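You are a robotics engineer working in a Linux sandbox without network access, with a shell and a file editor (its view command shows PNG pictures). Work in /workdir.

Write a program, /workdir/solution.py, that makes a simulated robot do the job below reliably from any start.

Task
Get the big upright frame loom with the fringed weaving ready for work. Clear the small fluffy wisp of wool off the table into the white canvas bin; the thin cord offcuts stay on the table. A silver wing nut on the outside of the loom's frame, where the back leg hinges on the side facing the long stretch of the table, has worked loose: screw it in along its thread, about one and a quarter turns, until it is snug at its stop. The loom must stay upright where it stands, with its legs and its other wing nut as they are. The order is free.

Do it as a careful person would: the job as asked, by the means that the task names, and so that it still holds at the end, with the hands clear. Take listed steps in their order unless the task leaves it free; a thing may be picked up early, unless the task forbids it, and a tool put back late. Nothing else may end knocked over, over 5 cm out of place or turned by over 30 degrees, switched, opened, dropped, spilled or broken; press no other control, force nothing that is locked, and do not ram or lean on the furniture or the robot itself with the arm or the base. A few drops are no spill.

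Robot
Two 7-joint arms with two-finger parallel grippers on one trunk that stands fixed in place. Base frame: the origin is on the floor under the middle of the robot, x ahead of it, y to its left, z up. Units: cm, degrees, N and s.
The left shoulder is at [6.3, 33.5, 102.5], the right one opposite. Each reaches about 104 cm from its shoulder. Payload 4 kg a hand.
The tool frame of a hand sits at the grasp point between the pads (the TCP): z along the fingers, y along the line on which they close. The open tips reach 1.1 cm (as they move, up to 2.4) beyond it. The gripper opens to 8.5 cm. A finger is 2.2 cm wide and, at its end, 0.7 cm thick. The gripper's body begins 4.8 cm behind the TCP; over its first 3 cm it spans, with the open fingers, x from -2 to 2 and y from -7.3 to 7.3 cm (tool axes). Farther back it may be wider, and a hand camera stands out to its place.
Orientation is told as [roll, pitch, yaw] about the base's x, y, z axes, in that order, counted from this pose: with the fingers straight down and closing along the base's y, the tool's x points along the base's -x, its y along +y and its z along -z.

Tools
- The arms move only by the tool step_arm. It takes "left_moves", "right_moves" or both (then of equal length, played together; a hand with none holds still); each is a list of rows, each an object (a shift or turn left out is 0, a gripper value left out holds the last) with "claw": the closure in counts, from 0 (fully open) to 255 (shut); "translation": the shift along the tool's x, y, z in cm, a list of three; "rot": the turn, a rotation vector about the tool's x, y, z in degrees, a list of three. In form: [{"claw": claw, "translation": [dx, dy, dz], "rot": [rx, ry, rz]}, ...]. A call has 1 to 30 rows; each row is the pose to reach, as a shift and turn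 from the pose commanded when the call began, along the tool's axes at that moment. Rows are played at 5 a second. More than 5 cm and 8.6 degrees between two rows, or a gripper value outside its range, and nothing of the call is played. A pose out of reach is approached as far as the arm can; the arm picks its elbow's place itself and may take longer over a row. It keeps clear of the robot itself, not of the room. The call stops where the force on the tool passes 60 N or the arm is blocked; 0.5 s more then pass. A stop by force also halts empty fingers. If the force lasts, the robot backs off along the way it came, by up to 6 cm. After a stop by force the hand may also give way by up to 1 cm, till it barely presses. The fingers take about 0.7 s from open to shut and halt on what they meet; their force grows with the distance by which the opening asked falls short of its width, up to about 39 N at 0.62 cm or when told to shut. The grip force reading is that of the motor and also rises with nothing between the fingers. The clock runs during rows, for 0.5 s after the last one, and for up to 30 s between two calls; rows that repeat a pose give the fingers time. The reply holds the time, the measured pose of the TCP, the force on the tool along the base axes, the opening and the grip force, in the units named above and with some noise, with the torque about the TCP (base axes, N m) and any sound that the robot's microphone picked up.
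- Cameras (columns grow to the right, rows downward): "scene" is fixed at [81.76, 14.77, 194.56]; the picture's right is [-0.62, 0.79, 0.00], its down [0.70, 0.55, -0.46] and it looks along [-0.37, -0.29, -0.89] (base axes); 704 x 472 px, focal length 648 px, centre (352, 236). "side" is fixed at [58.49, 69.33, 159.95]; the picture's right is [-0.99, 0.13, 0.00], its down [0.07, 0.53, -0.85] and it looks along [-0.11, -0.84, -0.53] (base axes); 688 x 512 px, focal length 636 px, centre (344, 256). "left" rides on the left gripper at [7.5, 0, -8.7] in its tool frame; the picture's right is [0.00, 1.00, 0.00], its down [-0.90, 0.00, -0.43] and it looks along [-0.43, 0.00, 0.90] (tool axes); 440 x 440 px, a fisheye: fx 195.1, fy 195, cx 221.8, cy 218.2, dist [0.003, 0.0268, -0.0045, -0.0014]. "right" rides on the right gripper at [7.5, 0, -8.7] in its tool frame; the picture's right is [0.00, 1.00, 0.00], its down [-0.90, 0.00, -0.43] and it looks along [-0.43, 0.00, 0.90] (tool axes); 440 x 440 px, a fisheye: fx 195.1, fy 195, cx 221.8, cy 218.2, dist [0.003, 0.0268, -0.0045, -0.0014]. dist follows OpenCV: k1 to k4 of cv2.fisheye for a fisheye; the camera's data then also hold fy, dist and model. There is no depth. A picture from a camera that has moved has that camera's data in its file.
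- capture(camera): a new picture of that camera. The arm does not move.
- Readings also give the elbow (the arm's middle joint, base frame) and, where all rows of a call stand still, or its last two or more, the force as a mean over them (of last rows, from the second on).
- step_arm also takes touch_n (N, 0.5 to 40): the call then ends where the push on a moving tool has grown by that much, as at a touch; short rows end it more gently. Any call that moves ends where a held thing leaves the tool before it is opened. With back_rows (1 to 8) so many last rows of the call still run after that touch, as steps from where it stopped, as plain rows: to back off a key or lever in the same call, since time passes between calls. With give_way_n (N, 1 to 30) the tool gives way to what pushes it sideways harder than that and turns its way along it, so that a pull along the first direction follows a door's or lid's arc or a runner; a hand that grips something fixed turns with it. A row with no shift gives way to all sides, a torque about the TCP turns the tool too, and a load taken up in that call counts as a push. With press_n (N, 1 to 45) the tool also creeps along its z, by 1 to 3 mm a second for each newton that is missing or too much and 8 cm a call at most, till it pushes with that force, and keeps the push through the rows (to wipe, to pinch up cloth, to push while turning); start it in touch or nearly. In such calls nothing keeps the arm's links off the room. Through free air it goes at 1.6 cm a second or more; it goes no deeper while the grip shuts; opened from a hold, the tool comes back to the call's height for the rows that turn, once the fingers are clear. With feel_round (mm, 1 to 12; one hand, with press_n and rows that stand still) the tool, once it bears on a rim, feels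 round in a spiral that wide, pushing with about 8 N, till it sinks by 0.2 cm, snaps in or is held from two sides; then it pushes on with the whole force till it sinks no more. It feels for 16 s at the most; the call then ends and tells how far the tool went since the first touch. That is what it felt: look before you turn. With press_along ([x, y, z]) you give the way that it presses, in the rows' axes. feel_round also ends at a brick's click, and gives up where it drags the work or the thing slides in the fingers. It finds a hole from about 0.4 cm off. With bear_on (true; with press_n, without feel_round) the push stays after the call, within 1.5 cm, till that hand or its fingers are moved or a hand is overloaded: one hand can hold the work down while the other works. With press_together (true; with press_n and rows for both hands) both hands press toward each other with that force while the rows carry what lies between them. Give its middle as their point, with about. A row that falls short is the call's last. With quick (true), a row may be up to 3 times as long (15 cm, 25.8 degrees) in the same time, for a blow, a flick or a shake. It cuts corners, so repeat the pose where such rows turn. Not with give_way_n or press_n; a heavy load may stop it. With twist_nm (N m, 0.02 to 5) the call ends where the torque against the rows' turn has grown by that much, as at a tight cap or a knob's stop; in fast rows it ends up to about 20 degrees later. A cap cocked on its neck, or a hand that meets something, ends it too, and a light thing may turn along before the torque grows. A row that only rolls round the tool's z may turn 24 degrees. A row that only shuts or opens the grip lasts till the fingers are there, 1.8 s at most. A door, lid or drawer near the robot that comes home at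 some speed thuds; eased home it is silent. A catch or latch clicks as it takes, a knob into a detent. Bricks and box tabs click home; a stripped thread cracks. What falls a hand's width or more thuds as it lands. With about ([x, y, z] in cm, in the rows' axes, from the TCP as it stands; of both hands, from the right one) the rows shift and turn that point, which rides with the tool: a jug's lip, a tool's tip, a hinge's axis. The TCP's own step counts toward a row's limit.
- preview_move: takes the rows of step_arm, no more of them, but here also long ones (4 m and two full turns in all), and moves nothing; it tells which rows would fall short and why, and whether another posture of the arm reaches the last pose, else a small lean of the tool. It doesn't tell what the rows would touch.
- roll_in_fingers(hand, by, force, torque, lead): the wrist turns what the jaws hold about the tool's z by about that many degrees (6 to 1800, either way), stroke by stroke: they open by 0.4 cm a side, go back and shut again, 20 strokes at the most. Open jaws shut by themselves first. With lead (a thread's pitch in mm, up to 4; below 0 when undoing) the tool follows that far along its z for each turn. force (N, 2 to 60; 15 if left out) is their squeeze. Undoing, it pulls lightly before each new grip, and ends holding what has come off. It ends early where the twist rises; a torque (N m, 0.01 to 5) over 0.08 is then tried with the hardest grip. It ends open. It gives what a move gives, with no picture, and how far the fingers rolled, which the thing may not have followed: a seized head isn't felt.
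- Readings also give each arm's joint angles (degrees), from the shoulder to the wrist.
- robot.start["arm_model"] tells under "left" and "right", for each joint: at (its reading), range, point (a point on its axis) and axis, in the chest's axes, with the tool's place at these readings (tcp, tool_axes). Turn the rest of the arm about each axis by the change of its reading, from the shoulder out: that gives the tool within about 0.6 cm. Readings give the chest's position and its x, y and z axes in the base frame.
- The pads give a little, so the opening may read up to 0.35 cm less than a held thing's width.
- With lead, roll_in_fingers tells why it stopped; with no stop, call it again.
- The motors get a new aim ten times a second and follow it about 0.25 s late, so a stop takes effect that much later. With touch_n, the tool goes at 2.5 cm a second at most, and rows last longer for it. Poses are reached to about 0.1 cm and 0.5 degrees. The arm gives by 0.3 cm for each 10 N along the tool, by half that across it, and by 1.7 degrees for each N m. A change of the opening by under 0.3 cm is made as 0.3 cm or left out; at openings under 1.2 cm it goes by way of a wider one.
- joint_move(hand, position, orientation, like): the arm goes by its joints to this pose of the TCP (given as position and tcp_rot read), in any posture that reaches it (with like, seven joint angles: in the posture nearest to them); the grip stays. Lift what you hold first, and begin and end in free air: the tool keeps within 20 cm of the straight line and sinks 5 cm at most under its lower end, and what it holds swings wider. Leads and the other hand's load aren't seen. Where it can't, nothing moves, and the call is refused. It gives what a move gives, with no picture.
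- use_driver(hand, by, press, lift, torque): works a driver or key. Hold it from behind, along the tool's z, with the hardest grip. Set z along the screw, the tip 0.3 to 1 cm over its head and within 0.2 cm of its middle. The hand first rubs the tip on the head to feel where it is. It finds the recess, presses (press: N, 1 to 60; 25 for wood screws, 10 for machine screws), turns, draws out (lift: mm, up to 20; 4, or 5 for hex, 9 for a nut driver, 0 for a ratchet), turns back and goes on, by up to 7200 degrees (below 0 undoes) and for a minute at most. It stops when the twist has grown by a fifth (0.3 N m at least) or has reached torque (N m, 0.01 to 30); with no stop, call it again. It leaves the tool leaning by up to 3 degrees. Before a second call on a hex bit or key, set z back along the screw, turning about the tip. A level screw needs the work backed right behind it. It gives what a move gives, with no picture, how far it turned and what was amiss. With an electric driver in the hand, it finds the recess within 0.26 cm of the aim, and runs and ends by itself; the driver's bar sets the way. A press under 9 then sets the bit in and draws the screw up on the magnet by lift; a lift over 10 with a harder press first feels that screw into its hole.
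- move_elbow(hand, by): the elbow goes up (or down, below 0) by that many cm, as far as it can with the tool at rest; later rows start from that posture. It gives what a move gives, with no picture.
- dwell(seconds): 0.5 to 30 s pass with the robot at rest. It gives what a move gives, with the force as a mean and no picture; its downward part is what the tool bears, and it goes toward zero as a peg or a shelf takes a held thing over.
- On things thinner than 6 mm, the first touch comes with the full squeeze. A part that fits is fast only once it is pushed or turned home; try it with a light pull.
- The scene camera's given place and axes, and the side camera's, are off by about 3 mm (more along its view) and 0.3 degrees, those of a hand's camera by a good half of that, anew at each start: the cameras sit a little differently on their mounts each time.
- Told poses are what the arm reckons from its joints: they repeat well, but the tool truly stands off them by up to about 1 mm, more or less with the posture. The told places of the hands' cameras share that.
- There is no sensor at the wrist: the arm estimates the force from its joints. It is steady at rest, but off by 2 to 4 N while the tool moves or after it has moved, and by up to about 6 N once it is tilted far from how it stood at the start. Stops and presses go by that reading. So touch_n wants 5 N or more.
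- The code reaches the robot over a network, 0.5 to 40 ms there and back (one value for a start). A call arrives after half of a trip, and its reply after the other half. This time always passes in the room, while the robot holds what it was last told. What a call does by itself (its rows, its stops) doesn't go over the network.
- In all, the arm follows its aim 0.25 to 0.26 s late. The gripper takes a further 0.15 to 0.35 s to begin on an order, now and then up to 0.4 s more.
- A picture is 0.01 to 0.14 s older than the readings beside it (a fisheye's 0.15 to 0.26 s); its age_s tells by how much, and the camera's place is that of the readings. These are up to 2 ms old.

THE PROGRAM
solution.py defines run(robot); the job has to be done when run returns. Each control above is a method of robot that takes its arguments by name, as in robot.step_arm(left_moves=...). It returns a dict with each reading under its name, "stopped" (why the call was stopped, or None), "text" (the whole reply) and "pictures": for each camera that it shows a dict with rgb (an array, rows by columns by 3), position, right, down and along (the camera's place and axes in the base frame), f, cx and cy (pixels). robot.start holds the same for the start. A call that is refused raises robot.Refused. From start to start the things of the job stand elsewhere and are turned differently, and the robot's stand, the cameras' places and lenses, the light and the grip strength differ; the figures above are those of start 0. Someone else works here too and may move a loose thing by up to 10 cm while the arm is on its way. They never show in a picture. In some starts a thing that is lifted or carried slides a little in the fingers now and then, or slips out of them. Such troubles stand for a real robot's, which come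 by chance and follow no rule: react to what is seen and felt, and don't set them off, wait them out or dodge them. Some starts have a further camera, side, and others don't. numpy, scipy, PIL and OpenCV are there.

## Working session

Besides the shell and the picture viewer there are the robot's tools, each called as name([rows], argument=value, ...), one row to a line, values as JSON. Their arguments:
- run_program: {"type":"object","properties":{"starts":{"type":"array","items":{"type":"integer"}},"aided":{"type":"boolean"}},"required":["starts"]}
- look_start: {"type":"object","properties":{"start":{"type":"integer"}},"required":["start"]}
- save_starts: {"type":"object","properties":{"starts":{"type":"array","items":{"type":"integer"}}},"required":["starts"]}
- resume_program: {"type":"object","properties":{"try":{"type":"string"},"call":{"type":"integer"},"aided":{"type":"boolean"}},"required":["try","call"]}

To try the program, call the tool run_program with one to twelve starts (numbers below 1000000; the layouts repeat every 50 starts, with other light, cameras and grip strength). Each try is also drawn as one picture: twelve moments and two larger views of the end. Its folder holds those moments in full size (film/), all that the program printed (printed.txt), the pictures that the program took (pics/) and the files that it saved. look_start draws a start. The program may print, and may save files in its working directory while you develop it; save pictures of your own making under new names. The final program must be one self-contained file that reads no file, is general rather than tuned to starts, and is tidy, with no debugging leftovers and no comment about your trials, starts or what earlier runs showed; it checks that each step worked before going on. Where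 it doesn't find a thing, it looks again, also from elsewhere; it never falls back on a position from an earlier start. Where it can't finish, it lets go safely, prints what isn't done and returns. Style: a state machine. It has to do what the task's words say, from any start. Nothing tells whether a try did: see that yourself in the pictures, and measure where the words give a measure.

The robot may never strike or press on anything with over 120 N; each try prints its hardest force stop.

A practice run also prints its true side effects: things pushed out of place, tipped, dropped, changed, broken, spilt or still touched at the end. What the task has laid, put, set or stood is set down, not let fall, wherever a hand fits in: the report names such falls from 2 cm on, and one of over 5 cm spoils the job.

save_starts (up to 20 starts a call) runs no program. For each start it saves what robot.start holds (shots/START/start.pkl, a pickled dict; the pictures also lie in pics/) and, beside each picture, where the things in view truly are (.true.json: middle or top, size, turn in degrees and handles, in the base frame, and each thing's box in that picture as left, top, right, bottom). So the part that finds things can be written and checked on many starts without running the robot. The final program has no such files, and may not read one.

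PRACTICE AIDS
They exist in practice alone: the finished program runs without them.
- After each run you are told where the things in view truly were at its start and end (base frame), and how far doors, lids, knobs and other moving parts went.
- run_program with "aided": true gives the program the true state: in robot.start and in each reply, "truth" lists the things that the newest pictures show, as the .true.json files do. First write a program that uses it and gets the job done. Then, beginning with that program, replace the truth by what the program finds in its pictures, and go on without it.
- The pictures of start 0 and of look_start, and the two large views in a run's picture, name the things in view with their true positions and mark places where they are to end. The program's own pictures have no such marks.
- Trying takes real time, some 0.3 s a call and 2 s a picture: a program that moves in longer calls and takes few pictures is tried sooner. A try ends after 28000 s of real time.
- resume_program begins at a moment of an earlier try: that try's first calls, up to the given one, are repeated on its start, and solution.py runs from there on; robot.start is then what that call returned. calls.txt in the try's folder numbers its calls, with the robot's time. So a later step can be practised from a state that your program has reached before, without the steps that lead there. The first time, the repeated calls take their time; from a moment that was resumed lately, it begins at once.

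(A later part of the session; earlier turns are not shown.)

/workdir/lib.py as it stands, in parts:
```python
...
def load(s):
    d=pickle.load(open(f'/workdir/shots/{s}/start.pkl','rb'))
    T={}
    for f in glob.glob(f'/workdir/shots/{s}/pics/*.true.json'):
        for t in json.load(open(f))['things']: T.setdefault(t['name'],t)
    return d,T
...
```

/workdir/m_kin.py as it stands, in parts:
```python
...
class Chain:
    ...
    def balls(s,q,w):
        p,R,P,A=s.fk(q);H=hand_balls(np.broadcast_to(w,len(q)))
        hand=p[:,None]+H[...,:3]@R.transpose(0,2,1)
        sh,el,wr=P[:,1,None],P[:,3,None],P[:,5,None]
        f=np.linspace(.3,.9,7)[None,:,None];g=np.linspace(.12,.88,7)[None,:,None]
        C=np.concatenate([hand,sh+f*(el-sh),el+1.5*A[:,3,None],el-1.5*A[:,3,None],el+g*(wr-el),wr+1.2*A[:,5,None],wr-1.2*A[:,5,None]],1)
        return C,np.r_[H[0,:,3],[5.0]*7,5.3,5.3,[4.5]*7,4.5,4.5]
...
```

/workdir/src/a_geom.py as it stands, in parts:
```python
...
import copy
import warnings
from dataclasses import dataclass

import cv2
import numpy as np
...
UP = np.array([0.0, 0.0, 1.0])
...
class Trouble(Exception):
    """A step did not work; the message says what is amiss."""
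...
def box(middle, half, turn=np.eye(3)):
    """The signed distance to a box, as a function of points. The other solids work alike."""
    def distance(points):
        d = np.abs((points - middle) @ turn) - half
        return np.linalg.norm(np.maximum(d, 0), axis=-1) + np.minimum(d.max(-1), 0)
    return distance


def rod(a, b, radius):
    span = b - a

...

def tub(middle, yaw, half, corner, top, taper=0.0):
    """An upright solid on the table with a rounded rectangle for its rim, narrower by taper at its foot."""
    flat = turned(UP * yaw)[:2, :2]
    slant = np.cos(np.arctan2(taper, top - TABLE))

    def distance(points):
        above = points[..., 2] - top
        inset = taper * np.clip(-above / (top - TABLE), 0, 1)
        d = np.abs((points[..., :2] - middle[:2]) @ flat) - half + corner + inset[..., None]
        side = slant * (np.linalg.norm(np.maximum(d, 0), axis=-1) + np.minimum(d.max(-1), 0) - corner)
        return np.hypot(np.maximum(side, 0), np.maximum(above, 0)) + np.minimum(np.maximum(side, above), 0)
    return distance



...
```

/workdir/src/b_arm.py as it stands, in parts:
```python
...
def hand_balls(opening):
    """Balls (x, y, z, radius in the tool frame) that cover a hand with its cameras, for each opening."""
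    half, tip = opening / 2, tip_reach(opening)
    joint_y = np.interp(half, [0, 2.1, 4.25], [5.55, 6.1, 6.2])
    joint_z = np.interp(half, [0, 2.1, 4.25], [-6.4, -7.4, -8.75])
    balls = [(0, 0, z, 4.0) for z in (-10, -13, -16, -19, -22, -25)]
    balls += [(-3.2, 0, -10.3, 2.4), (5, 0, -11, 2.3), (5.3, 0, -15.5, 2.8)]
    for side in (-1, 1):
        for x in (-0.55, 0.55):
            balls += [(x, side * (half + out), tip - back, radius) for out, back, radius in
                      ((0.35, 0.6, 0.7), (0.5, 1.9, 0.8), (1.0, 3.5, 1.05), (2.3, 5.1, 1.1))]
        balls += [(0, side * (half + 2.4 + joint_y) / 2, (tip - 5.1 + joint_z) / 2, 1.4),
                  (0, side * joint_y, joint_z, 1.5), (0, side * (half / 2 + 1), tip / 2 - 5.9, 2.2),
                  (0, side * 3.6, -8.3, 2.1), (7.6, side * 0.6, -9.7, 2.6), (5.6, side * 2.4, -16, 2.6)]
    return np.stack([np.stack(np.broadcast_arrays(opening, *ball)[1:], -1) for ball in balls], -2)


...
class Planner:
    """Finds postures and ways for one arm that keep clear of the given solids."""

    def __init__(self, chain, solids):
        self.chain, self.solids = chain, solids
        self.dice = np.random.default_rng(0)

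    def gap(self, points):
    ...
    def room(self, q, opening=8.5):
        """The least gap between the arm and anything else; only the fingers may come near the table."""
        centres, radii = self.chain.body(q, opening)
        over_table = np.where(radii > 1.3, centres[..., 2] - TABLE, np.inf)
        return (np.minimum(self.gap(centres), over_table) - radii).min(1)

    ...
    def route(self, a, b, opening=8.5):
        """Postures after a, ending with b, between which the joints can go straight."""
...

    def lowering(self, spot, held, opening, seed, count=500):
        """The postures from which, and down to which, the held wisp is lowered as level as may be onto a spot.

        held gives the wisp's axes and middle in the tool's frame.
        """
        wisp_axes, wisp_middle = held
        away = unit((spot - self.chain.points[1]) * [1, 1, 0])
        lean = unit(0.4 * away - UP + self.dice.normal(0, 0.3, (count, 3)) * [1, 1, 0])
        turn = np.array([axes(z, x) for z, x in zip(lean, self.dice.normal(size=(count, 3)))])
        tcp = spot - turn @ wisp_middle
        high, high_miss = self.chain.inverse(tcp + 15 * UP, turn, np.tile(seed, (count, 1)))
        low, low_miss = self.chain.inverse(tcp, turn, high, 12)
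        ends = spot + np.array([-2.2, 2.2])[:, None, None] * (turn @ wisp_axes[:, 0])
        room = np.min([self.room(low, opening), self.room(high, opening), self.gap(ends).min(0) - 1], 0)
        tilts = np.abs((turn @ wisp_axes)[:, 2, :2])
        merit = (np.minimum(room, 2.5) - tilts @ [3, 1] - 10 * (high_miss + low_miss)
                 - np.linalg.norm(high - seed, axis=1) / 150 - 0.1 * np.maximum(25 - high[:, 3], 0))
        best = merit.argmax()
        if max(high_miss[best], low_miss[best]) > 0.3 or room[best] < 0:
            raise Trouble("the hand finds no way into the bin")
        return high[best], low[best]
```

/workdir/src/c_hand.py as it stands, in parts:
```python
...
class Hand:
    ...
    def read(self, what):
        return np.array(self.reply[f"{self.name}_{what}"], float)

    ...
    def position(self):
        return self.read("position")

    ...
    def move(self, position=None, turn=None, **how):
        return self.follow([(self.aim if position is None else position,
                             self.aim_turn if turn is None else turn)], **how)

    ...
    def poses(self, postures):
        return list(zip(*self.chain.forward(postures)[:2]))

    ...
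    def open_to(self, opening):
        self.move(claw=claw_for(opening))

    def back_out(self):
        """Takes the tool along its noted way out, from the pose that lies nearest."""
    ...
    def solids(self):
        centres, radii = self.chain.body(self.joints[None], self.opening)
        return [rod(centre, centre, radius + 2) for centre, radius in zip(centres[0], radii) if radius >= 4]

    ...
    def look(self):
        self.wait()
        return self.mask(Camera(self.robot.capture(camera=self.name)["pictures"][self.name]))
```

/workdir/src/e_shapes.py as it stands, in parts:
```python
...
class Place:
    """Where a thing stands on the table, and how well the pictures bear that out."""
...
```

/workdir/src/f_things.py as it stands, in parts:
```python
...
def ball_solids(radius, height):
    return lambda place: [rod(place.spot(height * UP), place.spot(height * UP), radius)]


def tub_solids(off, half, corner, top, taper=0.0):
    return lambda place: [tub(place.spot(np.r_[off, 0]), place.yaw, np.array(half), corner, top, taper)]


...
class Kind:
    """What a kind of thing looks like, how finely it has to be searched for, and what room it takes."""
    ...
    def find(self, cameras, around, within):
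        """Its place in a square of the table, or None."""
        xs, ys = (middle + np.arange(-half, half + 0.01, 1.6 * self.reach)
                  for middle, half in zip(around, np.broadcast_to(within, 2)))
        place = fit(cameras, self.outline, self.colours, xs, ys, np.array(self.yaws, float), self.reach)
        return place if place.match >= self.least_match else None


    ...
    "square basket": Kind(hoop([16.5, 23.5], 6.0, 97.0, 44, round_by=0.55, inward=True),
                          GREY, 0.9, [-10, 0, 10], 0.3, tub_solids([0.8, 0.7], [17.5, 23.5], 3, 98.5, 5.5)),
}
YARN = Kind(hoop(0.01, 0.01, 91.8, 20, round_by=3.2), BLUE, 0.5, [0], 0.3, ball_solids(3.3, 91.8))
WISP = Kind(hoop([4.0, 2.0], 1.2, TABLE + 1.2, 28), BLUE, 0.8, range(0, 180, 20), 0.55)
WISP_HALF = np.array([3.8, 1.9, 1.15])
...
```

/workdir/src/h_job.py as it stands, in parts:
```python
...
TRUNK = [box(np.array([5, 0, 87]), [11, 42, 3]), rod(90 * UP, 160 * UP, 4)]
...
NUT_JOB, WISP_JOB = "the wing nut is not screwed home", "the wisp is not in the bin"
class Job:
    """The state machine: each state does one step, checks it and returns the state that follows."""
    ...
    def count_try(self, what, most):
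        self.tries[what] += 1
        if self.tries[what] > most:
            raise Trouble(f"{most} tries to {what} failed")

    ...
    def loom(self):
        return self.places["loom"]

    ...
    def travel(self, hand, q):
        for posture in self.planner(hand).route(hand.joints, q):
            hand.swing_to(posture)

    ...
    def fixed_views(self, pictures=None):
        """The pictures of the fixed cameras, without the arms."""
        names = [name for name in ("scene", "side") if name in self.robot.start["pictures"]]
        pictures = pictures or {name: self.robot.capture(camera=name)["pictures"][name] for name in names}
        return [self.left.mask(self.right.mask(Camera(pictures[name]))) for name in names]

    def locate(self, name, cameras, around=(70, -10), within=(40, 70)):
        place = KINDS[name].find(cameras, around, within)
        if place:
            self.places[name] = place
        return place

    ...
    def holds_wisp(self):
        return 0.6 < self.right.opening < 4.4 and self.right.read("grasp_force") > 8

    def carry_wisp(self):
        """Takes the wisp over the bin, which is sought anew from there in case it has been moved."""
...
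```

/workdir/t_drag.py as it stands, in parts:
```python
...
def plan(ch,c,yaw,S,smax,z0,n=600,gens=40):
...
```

```bash
cd /workdir; cat src/h_job.py
```

```text
# ---------------------------------------------------------------- the job

LEFT_PARKED = np.array([-45.0, 16, -15, 53, 4, 105, 137])
LEFT_AT_NUT = np.array([4.0, 48, -28, 84, -90, 59, 133])
LEFT_LOOKING = np.array([10.0, 20, -15, 80, 0, 50, 0])
RIGHT_AT_BAR = np.array([-12.0, 0, 61, 99, -68, 71, 92])
RIGHT_LOOKING = np.array([58.0, 51, 71, 45, -39, 77, -20])
TRUNK = [box(np.array([5, 0, 87]), [11, 42, 3]), rod(90 * UP, 160 * UP, 4)]

# Where a hand stands, and where it points, to look around; both in the loom's frame.
SURVEYS = [([2, 20, 124], [0.55, -0.55, -0.65]), ([0, 34, 126], [0.65, 0.05, -0.75])]
LOOKOUTS = [([8, 15, 110], [0.5, -0.05, -0.85]), ([20, 9, 108], [0.62, -0.1, -0.78]),
            ([12, 12, 116], [0.6, -0.35, -0.72]), ([-2, 22, 114], [0.4, 0.2, -0.9])]

NUT_TURN = 450.0
WING_PLAY = 16.0
NUT_JOB, WISP_JOB = "the wing nut is not screwed home", "the wisp is not in the bin"


class Job:
    """The state machine: each state does one step, checks it and returns the state that follows."""

    def __init__(self, robot):
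        self.robot = robot
        self.left, self.right = Hand(robot, "left"), Hand(robot, "right")
        self.undone = {NUT_JOB: "it was not begun", WISP_JOB: "it was not begun"}
        self.part, self.tries = NUT_JOB, Counter()
        self.places, self.surveys = {}, []
        self.hold = self.nut = self.wings = None
        self.nut_turned = 0.0
        self.lookout = self.wisp = self.plan = self.held = None

    def run(self):
        state = self.survey
        while state:
            try:
                state = state()
            except (Trouble, self.robot.Refused) as trouble:
                state = self.after_trouble(state, trouble)
        for part, why in self.undone.items():
            print(f"Not done: {part} ({why}).")

    def after_trouble(self, state, trouble):
        """Goes on with letting go, and then with whatever can still be done."""
        if self.part in self.undone:
            self.undone[self.part] = str(trouble)
        if state == self.finish:
            return None
        if self.part == WISP_JOB or "loom" not in self.places:
            return self.finish
        return self.leave_loom if state != self.leave_loom else self.finish

    def count_try(self, what, most):
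        self.tries[what] += 1
        if self.tries[what] > most:
            raise Trouble(f"{most} tries to {what} failed")

    # ---- helpers

    @property
    def loom(self):
        return self.places["loom"]

    def solids(self, but=()):
        return TRUNK + [solid for name, place in self.places.items() if name not in but
                        for solid in KINDS[name].solids(place)]

    def planner(self, hand, but=(), extra=()):
        other = self.left if hand is self.right else self.right
        return Planner(hand.chain, self.solids(but) + list(extra), other.solids(), self.tries.total())

    def posture(self, hand, position, turn, seed):
        q, miss = hand.chain.inverse(position, turn, seed[None])
        if miss[0] > 0.3 or self.planner(hand).room(q)[0] < 2:
            raise Trouble(f"the {hand.name} hand cannot stand at {position.round()}")
        return q[0]

    def travel(self, hand, q):
        for posture in self.planner(hand).route(hand.joints, q):
            hand.swing_to(posture)

    def views_from(self, hand, stands, seed):
        """Takes the hand to each of the stands that it can reach, and gives its picture from there."""
        for position, pointing in stands:
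            try:
                q = self.posture(hand, self.loom.spot(position), axes(self.loom.way(pointing), UP), seed)
            except Trouble:
                continue
            self.travel(hand, q)
            yield hand.look()

    def fixed_views(self, pictures=None):
        """The pictures of the fixed cameras, without the arms."""
        names = [name for name in ("scene", "side") if name in self.robot.start["pictures"]]
        pictures = pictures or {name: self.robot.capture(camera=name)["pictures"][name] for name in names}
        return [self.left.mask(self.right.mask(Camera(pictures[name]))) for name in names]

    def locate(self, name, cameras, around=(70, -10), within=(40, 70)):
        place = KINDS[name].find(cameras, around, within)
        if place:
            self.places[name] = place
        return place

    # ---- states: the wing nut

    def survey(self):
        """Finds the loom and what stands near it."""
        pictures = self.robot.start["pictures"]
        self.surveys = self.fixed_views(pictures) + [hand.mask(Camera(pictures[hand.name]))
                                                     for hand in (self.left, self.right)]
        for turn_away in (0, 25, 50):
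            if turn_away:
                self.left.swing_to(self.left.joints - [25, 0, 0, 0, 0, 0, 0])
                self.surveys = self.fixed_views() + [self.left.look(), self.right.look()]
            if self.locate("loom", self.surveys, (60, -20), (25, 30)):
                for name in ("bin", "rope ball", "spool"):
                    self.locate(name, self.surveys, (65, 10), (35, 50))
                return self.steady_loom
        raise Trouble("the loom is not to be seen")

    def steady_loom(self):
        """Holds the loom by its far side bar, since its legs splay at a light push.

        The inner finger has to slip in between the bar and the warp. Two pictures with the
        wrist rolled half a turn between them cancel the error in the camera's mount.
        """
        self.count_try("take hold of the loom", 3)
        hand, front = self.right, self.loom.way(FRONT)
        guess = self.loom.spot(HOLD)
        self.travel(hand, self.posture(hand, guess + (9 + self.tries["take hold of the loom"]) * front,
                                       axes(-front, self.loom.way(LEAN)), RIGHT_AT_BAR))
        hand.open_to(8.5)
        found = []
        for roll in (-180, 180):
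            found.append(replace(FAR_BAR, yaws=[self.loom.yaw]).find([hand.look()], guess[:2], (3.5, 2.5)))
            hand.roll(roll, swing=20)
        if not all(found) or np.any(np.abs(found[0].middle - found[1].middle) > [2.5, 0.9, 1]):
            return self.steady_loom
        self.hold = (found[0].middle + found[1].middle) / 2 + HOLD[2] * UP
        self.fix_loom(self.loom.middle)
        front = self.loom.way(FRONT)
        hand.way_out = [(self.hold + out * front, axes(-front, self.loom.way(LEAN))) for out in (0.7, 5, 10)]
        hand.follow([hand.way_out[1]], claw=claw_for(2.7))
        hand.follow([hand.way_out[0]], stride=0.5)
        hand.move(claw=255)
        if 1.6 < hand.opening < 2.4:
            return self.find_nut
        hand.open_to(2.7)
        hand.back_out()
        return self.steady_loom

    def fix_loom(self, origin):
        """Sets the loom's place from a point below its wing nut and the point where it is held."""
        span = self.hold - origin
        self.places["loom"] = Place(origin * [1, 1, 0],
                                    np.degrees(np.arctan2(span[0], -span[1]) - np.arctan2(HOLD[0], -HOLD[1])))

    def find_nut(self):
        """Measures the nut from four sides, which also tells the error in the camera's mount."""
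        self.count_try("find the wing nut", 4)
        hand, axis = self.left, self.loom.way(LEFT)
        guess, upright = self.loom.spot(HINGE), axes(-axis, UP)
        if not hand.way_out:
            self.travel(hand, self.posture(hand, guess + 10 * axis, upright, LEFT_AT_NUT))
        hand.way_out = []
        hand.move(guess + 6 * axis)
        hand.roll(self.roll_of_upright() - hand.joints[6], swing=20)
        rows, sides, sightings = [], [], []
        for roll, rise in ((0, 0), (0, -7), (-180, 0), (0, 7)):
            if roll:
                hand.move(guess + 5 * axis)
                hand.roll(roll, swing=20)
            hand.move(guess + (3.5 + 0.7 * self.tries["find the wing nut"]) * axis + rise * UP, claw=0)
            hand.way_out = [(guess + 12 * axis, hand.aim_turn)]
            camera = hand.look()
            washer = spot_washer(camera, guess, axis, 1.2 if rows else 2.8)
            if washer is None:
                return self.find_nut
            guess = guess if rows else washer
            off_line = np.eye(3) - np.outer(*[unit(washer - camera.position)] * 2)
            rows.append(off_line @ np.c_[np.eye(3), -hand.turn[:, :2]])
            sides.append(off_line @ camera.position)
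            sightings += [(camera, washer)] if rise else []
        solved, misfit = np.linalg.lstsq(np.vstack(rows), np.hstack(sides), rcond=None)[:2]
        self.nut = solved[:3] - 0.15 * axis
        if np.sqrt(misfit[0]) > 0.25 or abs(self.nut[2] - HINGE[2]) > 3:
            return self.find_nut
        self.fix_loom(self.nut)
        self.wings = -spot_wings(sightings, axis)
        return self.turn_nut

    def roll_of_upright(self):
        """The reading of the left wrist's last joint at which its camera would be upright."""
        lean = self.left.turn.T @ UP
        return (self.left.joints[6] + np.degrees(np.arctan2(lean[1], lean[0])) + 60) % 360 - 60

    def turn_nut(self):
        """One stroke: grips the wings and turns them, till the wrist ends or the nut's stop pries the jaws apart."""
        self.count_try("turn the wing nut", 8)
        hand, axis = self.left, self.loom.way(LEFT)
        upright = self.roll_of_upright()
        roll = (self.wings + upright + 160) % 180 - 160 - upright
        hand.move(self.nut + 5.5 * axis, claw=claw_for(2.4))
        hand.roll(roll + upright - hand.joints[6], swing=20)
        hand.way_out = [(self.nut + 12 * axis, axes(-axis, UP) @ turned(UP * roll))]
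        hand.move(self.nut + 5 * axis, hand.way_out[0][1])
        hand.move(self.nut + 2.85 * axis, stride=0.7)
        hand.move(claw=255)
        gripped, stroke = hand.opening, 0.0
        on_wings, pried = 0.6 < gripped < 1.25, False
        while on_wings and not pried and stroke < 185 and roll + stroke + upright < 160:
            step = 37 if self.nut_turned + stroke < NUT_TURN - 90 else 6
            step = min(step, 166 - (roll + stroke + upright))
            on_wings = hand.roll(step, swing=8 if step > 8 else 3) and hand.opening > 0.5
            stroke += step
            pried = hand.opening > gripped + 0.45
        if stroke:
            lag = WING_PLAY + (10 if pried else 0)
            self.nut_turned += max(stroke - lag, 0)
            self.wings = roll + stroke - lag
            hand.roll(-lag * 0.75, swing=4)
        hand.open_to(3.2)
        hand.way_out = [(self.nut + 12 * axis, hand.aim_turn)]
        hand.move(self.nut + 5.5 * axis)
        if not on_wings:
            return self.find_nut
        return self.check_nut if pried else self.turn_nut

    def check_nut(self):
        """Sees how far the wings have really come; a stop well before the whole turn is tried again."""
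        hand, axis = self.left, self.loom.way(LEFT)
        hand.move(self.nut + 4.5 * axis - 7 * hand.aim_turn[:, 0], claw=0)
        camera = hand.look()
        washer = spot_washer(camera, self.nut, axis, 1.2)
        if washer is not None:
            ahead = (-spot_wings([(camera, washer)], axis) - self.wings + 90) % 180 - 90
            self.wings, self.nut_turned = self.wings + ahead, self.nut_turned + ahead
        self.tries["stop"] += 1
        if self.nut_turned < NUT_TURN - 25 and self.tries["stop"] < 3:
            return self.turn_nut
        if self.nut_turned < NUT_TURN - 90:
            raise Trouble(f"it sticks after {self.nut_turned:.0f} degrees")
        del self.undone[NUT_JOB]
        return self.leave_loom

    def leave_loom(self):
        """Lets go with the left hand first, as the right one still steadies the loom."""
        for hand, opening in ((self.left, 3.2), (self.right, 2.7)):
            if hand.opening < opening - 0.3:
                hand.open_to(opening)
            hand.back_out()
        self.part = WISP_JOB
        return self.look_around

    # ---- states: the wisp

    def look_around(self):
        """Finds the rest of what stands in the way, and parks the left arm."""
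        if self.nut is not None:
            self.left.roll(self.roll_of_upright() - self.left.joints[6], swing=20)
        self.left.open_to(8.5)
        self.surveys += self.views_from(self.left, SURVEYS, LEFT_LOOKING)
        self.travel(self.left, LEFT_PARKED)
        self.surveys += self.fixed_views()
        for name in KINDS:
            if name not in self.places:
                self.locate(name, [camera.without(self.solids()) for camera in self.surveys])
        return self.find_wisp

    def find_wisp(self):
        """Looks for the wisp from above the table, and for what else may have been moved."""
        self.count_try("pick up the wisp", 8)
        around, within = self.loom.spot([16, 12, 0])[:2], (31, 42)
        self.lookout = None
        for camera in self.views_from(self.right, LOOKOUTS, RIGHT_LOOKING):
            if self.lookout is None:
                self.lookout = self.right.joints
                for name in ("bin", "rope ball", "spool"):
                    if name in self.places:
                        self.locate(name, [camera], self.places[name].middle[:2], 12)
            self.wisp = spot_wisp(camera.without(self.solids()), around, within)
            if self.wisp:
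                return self.reach_wisp
        for camera in self.fixed_views():
            self.wisp = spot_wisp(camera.without(self.solids()), around, within)
            if self.wisp and self.lookout is not None:
                return self.reach_wisp
        raise Trouble("it is not to be seen on the table")

    def reach_wisp(self):
        """Takes the hand to just short of the wisp, and looks whether it still lies as planned for."""
        hand = self.right
        self.plan = plan = self.planner(hand).reach(self.wisp, self.lookout, self.tries["drag"] < 3)
        self.travel(hand, self.lookout)
        hand.open_to(plan.opening)
        hand.swing_to(plan.way_in[0])
        hand.way_out = hand.poses(plan.way_in[::-1])
        for first in range(0, len(plan.way_in) - 4, 4):
            hand.match_elbow(plan.way_in[first])
            if not hand.follow(hand.poses(plan.way_in[:-3][first + 1:first + 5]), touch_n=12):
                return self.withdraw
        hand.match_elbow(plan.way_in[-4])
        seen = spot_wisp(hand.look().without(self.solids()), self.wisp.middle[:2], 12)
        if seen is None or np.linalg.norm(seen.middle - self.wisp.middle) > 1.5:
            return self.withdraw
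        if not hand.follow(hand.poses(plan.way_in[-3:]), stride=1, touch_n=12):
            return self.withdraw
        hand.way_out = hand.poses(plan.way_out)
        return self.drag_wisp if plan.drags else self.grip_wisp

    def withdraw(self):
        self.right.back_out()
        return self.find_wisp

    def drag_wisp(self):
        self.tries["drag"] += 1
        self.right.follow(self.right.way_out[1:5], stride=1)
        return self.withdraw

    def grip_wisp(self):
        """Shuts the jaws in stages, keeping their tips just above the table, and lifts."""
        hand, opening = self.right, self.plan.opening
        start, turn = hand.aim, hand.aim_turn
        for width in (*np.linspace(opening, 3.4, int((opening - 3.4) / 1.3) + 2)[1:], 2.6):
            position = start - turn[:, 2] * (tip_reach(width) - tip_reach(opening))
            position[2] = TABLE + 0.15 - lowest_edge(turn, width)[2]
            hand.move(position, claw=claw_for(width) if width > 3 else 255)
        hand.move(claw=255)
        self.held = turn.T @ turned(UP * self.wisp.yaw), turn.T @ (self.wisp.middle - hand.aim)
        self.held[1][1] = 0
        if not self.holds_wisp():
            hand.move(hand.aim + 0.8 * UP, claw=claw_for(min(opening, 5)))
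        hand.back_out()
        return self.carry_wisp if self.holds_wisp() else self.find_wisp

    def holds_wisp(self):
        return 0.6 < self.right.opening < 4.4 and self.right.read("grasp_force") > 8

    def carry_wisp(self):
        """Takes the wisp over the bin, which is sought anew from there in case it has been moved."""
        hand = self.right
        self.travel(hand, self.lookout)
        for _ in range(3):
            cameras = [hand.look()] + self.fixed_views()
            before = self.places.get("bin")
            bin_place = self.locate("bin", cameras, *((before.middle[:2], 14) if before else ()))
            if not self.holds_wisp():
                return self.find_wisp
            if bin_place is None:
                self.travel(hand, hand.joints + [0, -6, 0, 0, 0, 0, 0])
            elif self.lowering is not None and np.linalg.norm(bin_place.middle - before.middle) < 1.5:
                return self.set_down
            else:
                self.plan_lowering(bin_place, cameras)
        raise Trouble("the bin is not to be found")
```

```bash
cd /workdir; cat aid.py; echo -----; cat t_see.py; echo -----; cat t_plan.py; echo ----; cat lg.sh mon.py; ls runs | tail -30; ls shots/0 shots/0/*; python3 -V
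```

```text
WISP_HALF=np.array([3.8,1.9,1.15])
LOG=open('log.txt','w');np.set_printoptions(precision=1,suppress=True,linewidth=200)
def log(*a): print(*a,file=LOG,flush=True)
def thing(r,name):
    t=[t for t in r['truth'] if t['name']==name];return t[0] if t else None
U=np.array([np.sin(np.radians(24)),0,np.cos(np.radians(24))]);N=np.array([-U[2],0,U[0]]);A=np.array
def room(nut):
    n=nut*[1,1,0]
    return dict(frame=box(nut+U*-11.5+[0,-23.2,0],[1.9,22.3,30],axes(U,N)),weave=box(nut+U*-20+[0,-23.2,0]+N*2,[3,19,21],axes(U,N)),
      leg=box(nut+N[[2,1,0]]*20+[0,-.6,0],[.9,.6,21.4],axes(N[[2,1,0]],UP)),nut=rod(nut,nut+[0,1.2,0],1.5),
      bin=tub(n+[-4.3,32.1,0],0,A([10.9,13.1]),3,98),spool=tub(n+[-13.8,12,0],0,4.1,4.1,90),ball=rod(n+[27.1,10.4,80.7],n+[27.1,10.4,80.7],6),
      round=tub(n+[30.3,40.8,0],0,20,20,112),square=tub(n+[30.8,-38.8,0],0,A([17.5,23.5]),3,98.5,5.5),plate=box(A([5,0,87]),[11,42,3]))
-----
import sys,time
from lib import load,save,gam,grid,pic
for f in('a_geom','b_arm','d_camera','e_shapes'): exec(open(f'/workdir/src/{f}.py').read())
np.set_printoptions(precision=2,suppress=True,linewidth=170);A=np.array
def hide_hand(cam,tcp,turn,w):
    b=hand_balls(np.array(w));b=b[(b[:,2]>-14)&(b[:,0]<3)];cam.hide(tcp+b[:,:3]@turn.T,b[:,3])
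def cams(d,names=('scene','side','left','right')):
    o=[]
    for k in names:
        c=Camera(d['pictures'][k])
        if c.fisheye: hide_hand(c,A(d[k+'_position']),matrix_of(d[k+'_tcp_rot']),d[k+'_width'])
        o.append(c)
    return o
def draw(c,outs,g=.7):
    im=gam(c.rgb,g).copy();im[c.free==0]//=2
    for o,p in outs:
        T=turned(UP*p.yaw);P=o[:,:3]@T.T+p.middle;n=unit(np.cross(o[:,3:6]@T.T,P-c.position));r=o[:,6]+np.abs((n*(o[:,7:10]@T.T)).sum(1))+np.abs((n*(o[:,10:]@T.T)).sum(1))
        for a,b in zip(c.project(P+r[:,None]*n),c.project(P+(r[:,None]+.7)*n)):
            if np.abs(a).max()<2000: cv2.line(im,tuple((a*8).astype(int).tolist()),tuple((b*8).astype(int).tolist()),(0,255,255),1,cv2.LINE_AA,3)
    return im
-----
import sys,time
from lib import load
exec(open('src/a_geom.py').read());WISP_HALF=np.array([3.8,1.9,1.15]);exec(open('src/b_arm.py').read())
np.set_printoptions(precision=0,suppress=True,linewidth=170)
U=np.array([np.sin(np.radians(24)),0,np.cos(np.radians(24))]);N=np.array([-U[2],0,U[0]]);A=np.array
def room(nut):
    n=nut*[1,1,0]
    return dict(frame=box(nut+U*-11.5+[0,-23.2,0],[1.9,22.3,30],axes(U,N)),weave=box(nut+U*-20+[0,-23.2,0]+N*2,[3,19,21],axes(U,N)),
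      leg=box(nut+N[[2,1,0]]*20+[0,-.6,0],[.9,.6,21.4],axes(N[[2,1,0]],UP)),nut=rod(nut,nut+[0,1.2,0],1.5),
      bin=tub(n+[-4.3,32.1,0],0,A([10.9,13.1]),3,98),spool=tub(n+[-13.8,12,0],0,4.1,4.1,90),ball=rod(n+[27.1,10.4,80.7],n+[27.1,10.4,80.7],6),
      round=tub(n+[30.3,40.8,0],0,20,20,112),square=tub(n+[30.8,-38.8,0],0,A([17.5,23.5]),3,98.5,5.5),plate=box(A([5,0,87]),[11,42,3]))
def lookout(ch,pl,nut):
    R=axes([.5,-.05,-.85],UP);rng=np.random.default_rng(0)
    q,e=ch.inverse(nut*[1,1,0]+[8,15,110],R,A([[45,60,70,70,-60,70,-30.]])+rng.normal(0,8,(20,7)))
    return q[np.argmin(e+np.abs(q[:,2]-70)/1000)]
from types import SimpleNamespace as NS
def desc(ch,g,c,yaw):
    p,R=(x[0] for x in ch.forward(g.way_in[-1:])[:2]);pin=p+R[:,2]*(tip_reach(g.opening)-.9)
    return 'sl%.0f sk%.0f t%.0f sh%.1f'%(np.degrees(np.arcsin(abs(R[2,1]))),np.degrees(np.arcsin(abs(unit(R[:2,1])@heading(yaw)[:2]))),np.degrees(np.arccos(-R[2,2])),(pin-c)@heading(yaw))
if __name__=='__main__':
  for s in map(int,sys.argv[1:]):
    d,T=load(s);nut=np.array(T['left wing nut']['pivot']);w=T['wisp of wool'];c=np.array(w['centre']);S=room(nut)
    ch=Chain(d,'right');pl=Planner(ch,list(S.values()));lo=lookout(ch,pl,nut)
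    try:
      for k in range(3):
        t=time.time();g=pl.reach(NS(middle=c,yaw=w['yaw']),lo,True);f=lambda way,n:' '.join('%.1f'%x for x in pl.room(way,g.opening)[:n])
        print('%2d'%s,(c-nut)[:2],nut[:2],'m%.1f %.0fs w%.1f'%(pl.best,time.time()-t,g.opening),f(g.way_in[::-1],5),desc(ch,g,c,w['yaw']),end=' ')
        if not g.drags: print(flush=True);break
        p,R=ch.forward(g.way_out[[0,4]])[:2];dd=np.diff(p+lowest_edge(R,[g.opening]*2),axis=0)[0];print('DRAG',f(g.way_out,8),dd);c=c+dd*.75
    except Trouble as e: print(s,e)
----
n=$(ls runs|tail -1|cut -c1-3); for d in runs/${1:-$n}_*; do echo "== $d"; sed 's/array//g;s/  */ /g' $d/log.txt; done
import sys,glob;sys.path.insert(0,'/workdir')
from lib import *
def mon(fs,n=5,k=1,crop=None,g=.6):
    ims=[]
    for f in fs:
        im=gam(cv2.imread(f)[:,:,::-1],g)
        if crop: im=im[crop[0]:crop[1],crop[2]:crop[3]]
        im=cv2.resize(im,None,fx=k,fy=k,interpolation=cv2.INTER_CUBIC);cv2.putText(im,f.split('/')[-3][-8:]+' '+f.split('/')[-1][:3],(2,12),0,.4,(255,255,0));ims.append(im)
    save('/tmp/a.png',grid(ims,n))
003_start0
004_start0
005_start0
006_start0
007_start0
007_start1
007_start2
008_start9
009_start7
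010_start0
010_start1
011_start13
012_start13
013_start21
014_start0
014_start22
015_start13
016_start13
017_start19
017_start22
017_start23
017_start5
018_start1
018_start24
018_start55
019_start4
019_start51
020_start4
020_start51
shots/0/start.pkl

shots/0:
pics
start.pkl

shots/0/pics:
000_left.json
000_left.png
000_left.true.json
000_right.json
000_right.png
000_right.true.json
000_scene.json
000_scene.png
000_scene.true.json
000_side.json
000_side.png
000_side.true.json
Python 3.13.15
```

View /workdir/start0/pics/000_scene.png

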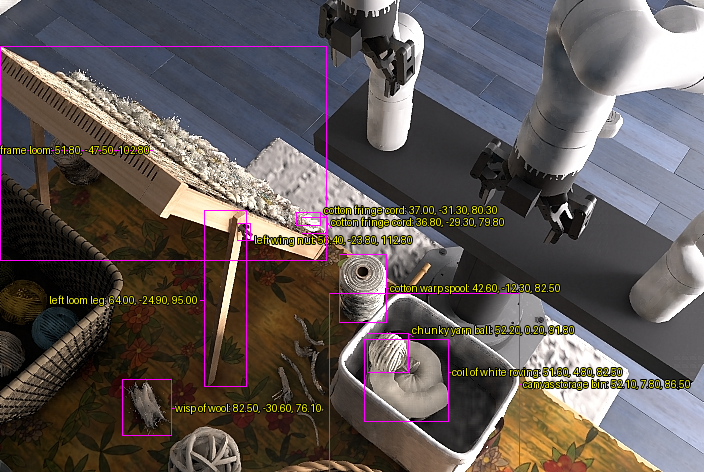

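```bash
cd /workdir; python3 -c "
import json
for t in json.load(open('shots/0/pics/000_scene.true.json')) if isinstance(json.load(open('shots/0/pics/000_scene.true.json')),list) else json.load(open('shots/0/pics/000_scene.true.json')).values(): print(t)
" | cut -c1-330; cat lib.py; cat runs/017_start22/log.txt | tail -20
```

```text
0.0
[{'name': 'wisp of wool', 'centre': [82.5, -30.6, 76.1], 'size': [7.6, 3.8, 2.3], 'yaw': 70.0, 'tilt': 0, 'foot_top_z': [75.0, 77.3], 'box': [122, 379, 171, 435]}, {'name': 'left wing nut', 'centre': [56.4, -23.8, 112.8], 'handles': [[56.4, -23.3, 112.8]], 'moves': 'turns', 'axis': [0.0, 1.0, 0.0], 'pivot': [56.4, -24.3, 112.8],
import pickle,json,glob,numpy as np,cv2
def load(s):
    d=pickle.load(open(f'/workdir/shots/{s}/start.pkl','rb'))
    T={}
    for f in glob.glob(f'/workdir/shots/{s}/pics/*.true.json'):
        for t in json.load(open(f))['things']: T.setdefault(t['name'],t)
    return d,T
def project(c,P):
    P=np.asarray(P,float); d=P-np.asarray(c['position'])
    x=d@np.asarray(c['right']);y=d@np.asarray(c['down']);z=d@np.asarray(c['along'])
    if c.get('model')=='fisheye':
        r=np.hypot(x,y)+1e-9; th=np.arctan2(r,z);k=c['dist'];t2=th*th
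        td=th*(1+t2*(k[0]+t2*(k[1]+t2*(k[2]+t2*k[3]))))
        return np.stack([c['cx']+c['f']*td*x/r,c['cy']+c['fy']*td*y/r],-1)
    return np.stack([c['cx']+c['f']*x/z,c['cy']+c['f']*y/z],-1)
def ray(c,uv):
    uv=np.asarray(uv,float)
    a=(uv[...,0]-c['cx'])/c['f'];b=(uv[...,1]-c['cy'])/c.get('fy',c['f'])
    if c.get('model')=='fisheye':
        td=np.hypot(a,b)+1e-12;th=td.copy();k=c['dist']
        for _ in range(12):
            t2=th*th; th=td/(1+t2*(k[0]+t2*(k[1]+t2*(k[2]+t2*k[3]))))
        s=np.sin(th)/td; a,b,z=a*s,b*s,np.cos(th)
    else: z=np.ones_like(a)
    v=a[...,None]*np.asarray(c['right'])+b[...,None]*np.asarray(c['down'])+z[...,None]*np.asarray(c['along'])
    return v/np.linalg.norm(v,axis=-1,keepdims=True)
def ortho(c,o,u,v,nu,nv):
    i,j=np.meshgrid(np.arange(nu),np.arange(nv))
    P=np.asarray(o,float)+i[...,None]*np.asarray(u,float)+j[...,None]*np.asarray(v,float)
    m=project(c,P).astype(np.float32)
    return cv2.remap(c['rgb'],m[...,0],m[...,1],cv2.INTER_CUBIC)
def save(f,rgb): cv2.imwrite(f,np.ascontiguousarray(rgb[:,:,::-1]))
def gam(im,g=0.55): return (255*(im/255.)**g).astype(np.uint8)
def grid(ims,n):
    ims=list(ims)
    while len(ims)%n: ims.append(ims[0]*0)
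    return np.vstack([np.hstack(ims[i:i+n]) for i in range(0,len(ims),n)])
def pic(f):
    c=json.load(open(f.replace('.png','.json')));c['rgb']=cv2.imread(f)[:,:,::-1].copy()
    for k in('position','right','down','along'): c[k]=np.array(c[k])
    return c
lookout  [  8.  15. 110.] F [-0.9 -1.1 -1. ] w 8.51 (array([28.5, -2.5, 76.1]), -158.0, 0) 
plan m-1.1 room 1.2 w8.4 drag False sl9 sk72
down  [28.5 -2.5 77.5] F [-0.1  0.9  0.2] w 8.51 (array([28.5, -2.5, 76.1]), -158.0, 0) 
shut  [28.1 -2.  78.5] F [0.2 0.1 5.1] w 3.52 (array([28.1, -3.1, 75.7]), -155.0, 8) 
out  [27.4  0.2 89.5] F [ 0.  -0.8 -1.2] w 3.52 (array([27.8, -1.4, 86.9]), -162.0, 20) 
touch stopped in row 4 (right hand): the force on the to [-3.6 27.6 95.1] F [1.2 0.  0.9] w 3.52 (array([-3.1, 26.7, 92.3]), -28.0, 34) 
open  [-3.6 27.5 95.4] F [ 2.3 -2.4 -1. ] w 8.4 (array([ 1.2, 25.5, 76.1]), -180.0, 180) 
up  [-3.7 27.5 95.5] F [ 1.4 -1.6 -0.9] w 8.4 (array([ 1.2, 25.5, 76.1]), -180.0, 180) 
```

```bash
cd /workdir; python3 -c "
from lib import load
d,T=load(0)
for t in T.values(): t.pop('box',0); print(t)
" | cut -c1-260; ls runs/016_start13 runs/016_start13/pics | head -30; cat runs/016_start13/log.txt | tail -12
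```

```text
{'name': 'wisp of wool', 'centre': [82.5, -30.6, 76.1], 'size': [7.6, 3.8, 2.3], 'yaw': 70.0, 'tilt': 0, 'foot_top_z': [75.0, 77.3]}
{'name': 'left wing nut', 'centre': [56.4, -23.8, 112.8], 'handles': [[56.4, -23.3, 112.8]], 'moves': 'turns', 'axis': [0.0, 1.0, 0.0], 'pivot': [56.4, -24.3, 112.8], 'now': 450.0, 'shut_open': [0.0, 450.0]}
{'name': 'chunky yarn ball', 'centre': [52.2, 0.2, 91.8], 'size': [6.6, 6.3, 5.4], 'yaw': -90.0, 'tilt': 0, 'foot_top_z': [89.1, 94.5]}
{'name': 'frame loom', 'centre': [51.8, -47.5, 102.8], 'size': [45.0, 28.6, 55.6], 'yaw': -90.0, 'tilt': 0, 'foot_top_z': [75.0, 130.6]}
{'name': 'canvas storage bin', 'centre': [52.1, 7.8, 86.5], 'size': [26.1, 21.7, 23.0], 'yaw': -90.0, 'tilt': 0, 'foot_top_z': [75.0, 98.0]}
{'name': 'coil of white roving', 'centre': [51.6, 4.8, 82.5], 'size': [15.0, 14.6, 13.2], 'yaw': -90.0, 'tilt': 0, 'foot_top_z': [75.9, 89.1]}
{'name': 'left loom leg', 'centre': [64.0, -24.9, 95.0], 'moves': 'turns', 'axis': [0.0, -1.0, 0.0], 'pivot': [56.4, -24.9, 112.8], 'now': 48.0, 'shut_open': [0.0, 80.0]}
{'name': 'cotton warp spool', 'centre': [42.6, -12.3, 82.5], 'size': [8.1, 8.1, 15.0], 'yaw': -90.0, 'tilt': 0, 'foot_top_z': [75.0, 90.0]}
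{'name': 'cotton fringe cord', 'centre': [37.2, -33.1, 80.8], 'corners': [[39.9, -33.3, 86.6], [39.9, -33.3, 86.6], [34.1, -33.5, 75.5], [34.1, -33.5, 75.5]], 'top_z': 86.6}
runs/016_start13:
calls.txt
film
film.png
log.txt
pics
printed.txt
solution.py

runs/016_start13/pics:
000_left.json
000_left.png
000_right.json
000_right.png
000_scene.json
000_scene.png
000_side.json
000_side.png
006_left.json
006_left.png
035_left.json
035_left.png
038_left.json
038_left.png
069_left.json
069_left.png
071_left.json
071_left.png
107_left.json
107_left.png
w 0 [0, 15, 0] az -63 F 3.3 z 76.51 aim 76.10 [1.4 3.4 5.3] moved along 1.7 across 0.0 turn 0
w 0 [0, 15, 0] az 117 F 4.1 z 76.69 aim 76.40 [ 0.7 -2.   4.7] moved along 1.7 across 0.1 turn 0
w 0 [0, 15, 0] az 27 F 3.8 z 76.53 aim 76.10 [-2.9 -1.8  5.3] moved along 2.0 across -0.1 turn 0
w 0 [0, 15, 0] az 207 F 3.6 z 76.56 aim 76.10 [3.6 2.3 6.5] moved along 2.0 across -0.1 turn 0
w 0 [0, 15, 0] az -63 F 3.6 z 76.58 aim 76.10 [-0.8  1.5  8.6] moved along 1.7 across -0.1 turn 0
w 0 [0, 15, 0] az 117 F 3.6 z 76.62 aim 76.10 [ 2.4 -2.   5.5] moved along 1.8 across -0.0 turn 0
w 8.4 [25, 15, 0] az -63 F 4.8 z 76.54 aim 76.10 [0.  3.3 3.6] moved along 2.2 across 0.4 turn 3
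w 8.4 [25, 15, 0] az 117 F 1.2 z 76.59 aim 76.10 [ 1.4 -2.   4.9] moved along 2.7 across -0.5 turn 2
w 8.4 [25, 15, 0] az 27 F 2.1 z 76.58 aim 76.10 [-0.9 -1.6  5.5] moved along 2.4 across 0.1 turn -1
w 8.4 [25, 15, 0] az 207 F 2.4 z 76.59 aim 76.10 [ 3.1 -0.4  2. ] moved along 2.0 across -0.3 turn 3
w 8.4 [25, 15, 0] az -63 F 3.5 z 76.61 aim 76.10 [-1.6  0.6  3.8] moved along 2.4 across 0.6 turn 3
w 8.4 [25, 15, 0] az 117 F 4.8 z 76.65 aim 76.10 [ 1.5 -2.   2.9] moved along 2.7 across -0.6 turn 2
```

```bash
cd /workdir; python3 - <<'E'
import re
def sub(f,a,b,n=1):
    s=open(f).read(); assert a in s,(f,a); open(f,'w').write(s.replace(a,b) if n==0 else s.replace(a,b,n))
g='src/a_geom.py'
sub(g,'''import warnings
from dataclasses import dataclass
''','''import warnings
from collections import Counter
from dataclasses import dataclass, replace
''')
sub(g,'''def tub(middle, yaw, half, corner, top, taper=0.0):
    """An upright solid on the table with a rounded rectangle for its rim, narrower by taper at its foot."""
''','''def balls(centres, radii):
    return lambda points: (np.linalg.norm(points[..., None, :] - centres, axis=-1) - radii).min(-1)


def tub(middle, yaw, half, corner, top, taper=0.0, wall=np.inf):
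    """An upright solid on the table with a rounded rectangle for its rim, narrower by taper at its foot."""
''')
sub(g,'''        return np.hypot(np.maximum(side, 0)''','''        side = np.maximum(side, -side - wall)
        return np.hypot(np.maximum(side, 0)''')
sub(g,'''    return distance



def least''','''    return distance


def least''')
b='src/b_arm.py'
sub(b,'''    def __init__(self, chain, solids):
        self.chain, self.solids = chain, solids
        self.dice = np.random.default_rng(0)
''','''    def __init__(self, chain, solids, seed=0):
        self.chain, self.solids = chain, solids
        self.dice = np.random.default_rng(seed)
''')
sub(b,"True)\n\n\n    def lowering","True)\n\n    def lowering")
sub(b,"    balls = [(0, 0, z","    cover = [(0, 0, z");sub(b,"balls += ","cover += ",0);sub(b,"for ball in balls]","for ball in cover]")
c='src/c_hand.py'
sub(c,'''        return [rod(centre, centre, radius + 2) for centre, radius in zip(centres[0], radii) if radius >= 4]''','''        return [balls(centres[0, radii >= 4], radii[radii >= 4] + 3)]''')
f='src/f_things.py'
sub(f,'''[rod(place.spot(height * UP), place.spot(height * UP), radius)]''','''[balls(place.spot(height * UP)[None], radius)]''')
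sub(f,'''def tub_solids(off, half, corner, top, taper=0.0):
    return lambda place: [tub(place.spot(np.r_[off, 0]), place.yaw, np.array(half), corner, top, taper)]''','''def tub_solids(off, half, corner, top, **shape):
    return lambda place: [tub(place.spot(np.r_[off, 0]), place.yaw, np.array(half), corner, top, **shape)]''')
sub(f,"3, 98.5, 5.5))","3, 98.5, taper=5.5))")
sub(f,"WISP = Kind(","BIN_WALL = tub_solids([0, 0], [10.1, 12.7], 3.8, 97.5, wall=1.6)\nROVING_TOP = 89.1\nWISP = Kind(")
h='src/h_job.py'
s=open(h).read()
s=s[:s.index('    def carry_wisp')]+'''    def carry_wisp(self):
        """Takes the wisp over the bin, and sees from there that the bin still stands where it stood."""
        self.count_try("bring the wisp over the bin", 6)
        hand = self.right
        if "bin" not in self.places:
            self.travel(hand, self.lookout)
            if not self.locate("bin", self.surveys + self.fixed_views() + [hand.look()]):
                raise Trouble("the bin is not to be seen")
        planned = self.places["bin"]
        yarn = YARN.find(self.surveys, planned.spot([1, -7, 0])[:2], 4) or Place(planned.spot([1, -7.4, 0]), 0)
        planner = self.planner(hand, "bin", BIN_WALL(planned) + YARN.solids(yarn))
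        spot = planned.middle + (ROVING_TOP + WISP_HALF[2]) * UP
        high, low = planner.lowering(spot, self.held, self.release_opening(), self.lookout)
        try:
            self.travel(hand, high)
        except Trouble:
            if self.holds_wisp():
                raise
        cameras = [hand.look()] + self.fixed_views()
        if not self.holds_wisp():
            return self.find_wisp
        found = self.locate("bin", cameras, planned.middle[:2], 14)
        if found is None or np.linalg.norm(found.middle - planned.middle) > 1.5:
            self.surveys = cameras
            return self.carry_wisp
        hand.way_out = hand.poses(np.array([low, high]))
        return self.set_down

    def release_opening(self):
        return min(2.3 * self.right.opening + 1, 8.4)

    def set_down(self):
        """Lowers the wisp till it rests on what is in the bin, and lets go.

        The force reading drifts while the arm moves, so a touch only counts once it is met twice.
        """
        hand = self.right
        expected, turn = hand.way_out[0]
        hand.move(expected + 3 * UP, turn, touch_n=12)
        touched = np.inf
        for _ in range(5):
            if hand.move(expected - 2.5 * UP, turn, stride=0.3, touch_n=5) or touched - hand.position[2] < 0.5:
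                break
            touched = hand.position[2]
            hand.move(hand.aim + 0.6 * UP)
        if not self.holds_wisp():
            return self.withdraw
        if hand.aim[2] > expected[2] + 3.5:
            hand.back_out()
            return self.carry_wisp
        hand.move(hand.aim + 0.3 * UP)
        hand.open_to(self.release_opening())
        hand.back_out()
        return self.check_wisp

    def check_wisp(self):
        """Makes sure that the wisp has left the fingers and is no longer on the table."""
        hand = self.right
        hand.move(claw=255)
        if self.holds_wisp():
            return self.carry_wisp
        self.wisp_released = True
        return self.find_wisp

    def finish(self):
        """Lets go, and takes both hands clear of everything."""
        self.part = None
        for hand in (self.left, self.right):
            if hand.way_out:
                hand.open_to(max(hand.opening + 0.8, 2.7))
                hand.back_out()
            hand.open_to(8.5)


def run(robot):
    Job(robot).run()
'''
open(h,'w').write(s)
sub(h,'''    def planner(self, hand, but=(), extra=()):
        other = self.left if hand is self.right else self.right
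        return Planner(hand.chain, self.solids(but) + list(extra), other.solids(), self.tries.total())
''','''    def planner(self, hand, but=None, extra=()):
        return Planner(hand.chain, self.solids(but) + list(extra), self.tries.total())
''')
sub(h,'''    def solids(self, but=()):
        return TRUNK + [solid for name, place in self.places.items() if name not in but''','''    def solids(self, but=None):
        return TRUNK + [solid for name, place in self.places.items() if name != but''')
sub(h,'''        for posture in self.planner(hand).route(hand.joints, q):''','''        other = self.left if hand is self.right else self.right
        for posture in self.planner(hand, extra=other.solids()).route(hand.joints, q):''')
sub(h,'''        raise Trouble("it is not to be seen on the table")
''','''        if not self.wisp_released:
            raise Trouble("it is not to be seen on the table")
        del self.undone[WISP_JOB]
        return self.finish
''')
sub(h,'''        self.nut_turned = 0.0
''','''        self.nut_turned, self.wisp_released = 0.0, False
''')
sub(h,'''        hand = self.right
        self.plan = plan''','''        hand, self.wisp_released = self.right, False
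        self.plan = plan''')
E
cat > build.sh <<'E'
cd /workdir; cat src/[a-h]_*.py > solution.py; [ "$1" = dbg ] && cat dbg.py >> solution.py; python3 -c "import solution" && wc -l solution.py
E
cat > dbg.py <<'E'

# ======== debug harness
import time as _t, traceback as _tb
np.set_printoptions(precision=1, suppress=True, linewidth=200)
_L = []
def log(*a):
    if not _L: _L.append(open('log.txt', 'w'))
    print(*a, file=_L[0], flush=True)
class _Spy:
    def __init__(s, robot):
        s.r, s.start, s.Refused, s.truth, s.t, s.n = robot, robot.start, robot.Refused, {}, 0, 0
        s.note(robot.start)
    def note(s, r):
        s.t = r.get('time', s.t)
        for t in r.get('truth') or []: s.truth[t['name']] = t
    def __getattr__(s, k):
        def f(**a):
            r = getattr(s.r, k)(**a); s.note(r); s.n += 1
            if r.get('stopped'): log('   !', s.n, k, r['stopped'][:110])
            for w in ('thud', 'click', 'crack'):
                if w in r.get('text', ''): log('   sound', s.n, w)
            return r
        return f
def _wrap(job, spy, name):
    f = getattr(job, name)
    def g():
        t = _t.process_time()
        try: return f()
        except Trouble as e: log('   TROUBLE', e); raise
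        except Exception: log(_tb.format_exc()); raise
        finally:
            T = spy.truth; x = ''
            if name in ('survey', 'look_around'): x = ' '.join('%s%s%.0f m%.2f' % (k[:6], p.middle[:2], p.yaw, p.match) for k, p in job.places.items())
            if name == 'steady_loom': x = '%s w%.2f' % (job.hold, job.right.opening)
            if name in ('find_nut', 'turn_nut', 'check_nut'): x = 'nut %s yaw %.1f wings %s turned %.0f true %s' % (job.nut, job.loom.yaw, job.wings, job.nut_turned, T.get('left wing nut', {}).get('now'))
            if name == 'find_wisp' and job.wisp: x = '%s %.0f m%.2f lit%d' % (job.wisp.middle[:2], job.wisp.yaw, job.wisp.match, len(job.wisp.litter))
            if name == 'reach_wisp' and job.plan: x = 'w%.1f drag %s room %s' % (job.plan.opening, job.plan.drags, job.planner(job.right).room(job.plan.way_in[::-1][:6], job.plan.opening))
            if name in ('grip_wisp', 'carry_wisp', 'set_down'): x = 'at %s w%.2f' % (job.right.position, job.right.opening)
            if 'wisp of wool' in T and name.split('_')[-1] in ('wisp', 'down'): w = T['wisp of wool']; x += ' true %s %s %s' % (w['centre'], w['yaw'], w['tilt'])
            log('%s #%d t%.0f cpu%.0f' % (name, spy.n, spy.t, _t.process_time() - t), x)
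    setattr(job, name, g)
def run(robot):
    spy = _Spy(robot); job = Job(spy)
    for n in 'survey steady_loom find_nut turn_nut check_nut leave_loom look_around find_wisp reach_wisp withdraw drag_wisp grip_wisp carry_wisp set_down check_wisp finish'.split():
        if hasattr(job, n): _wrap(job, spy, n)
    job.run()
E
bash build.sh dbg
```

```text
1265 solution.py
```

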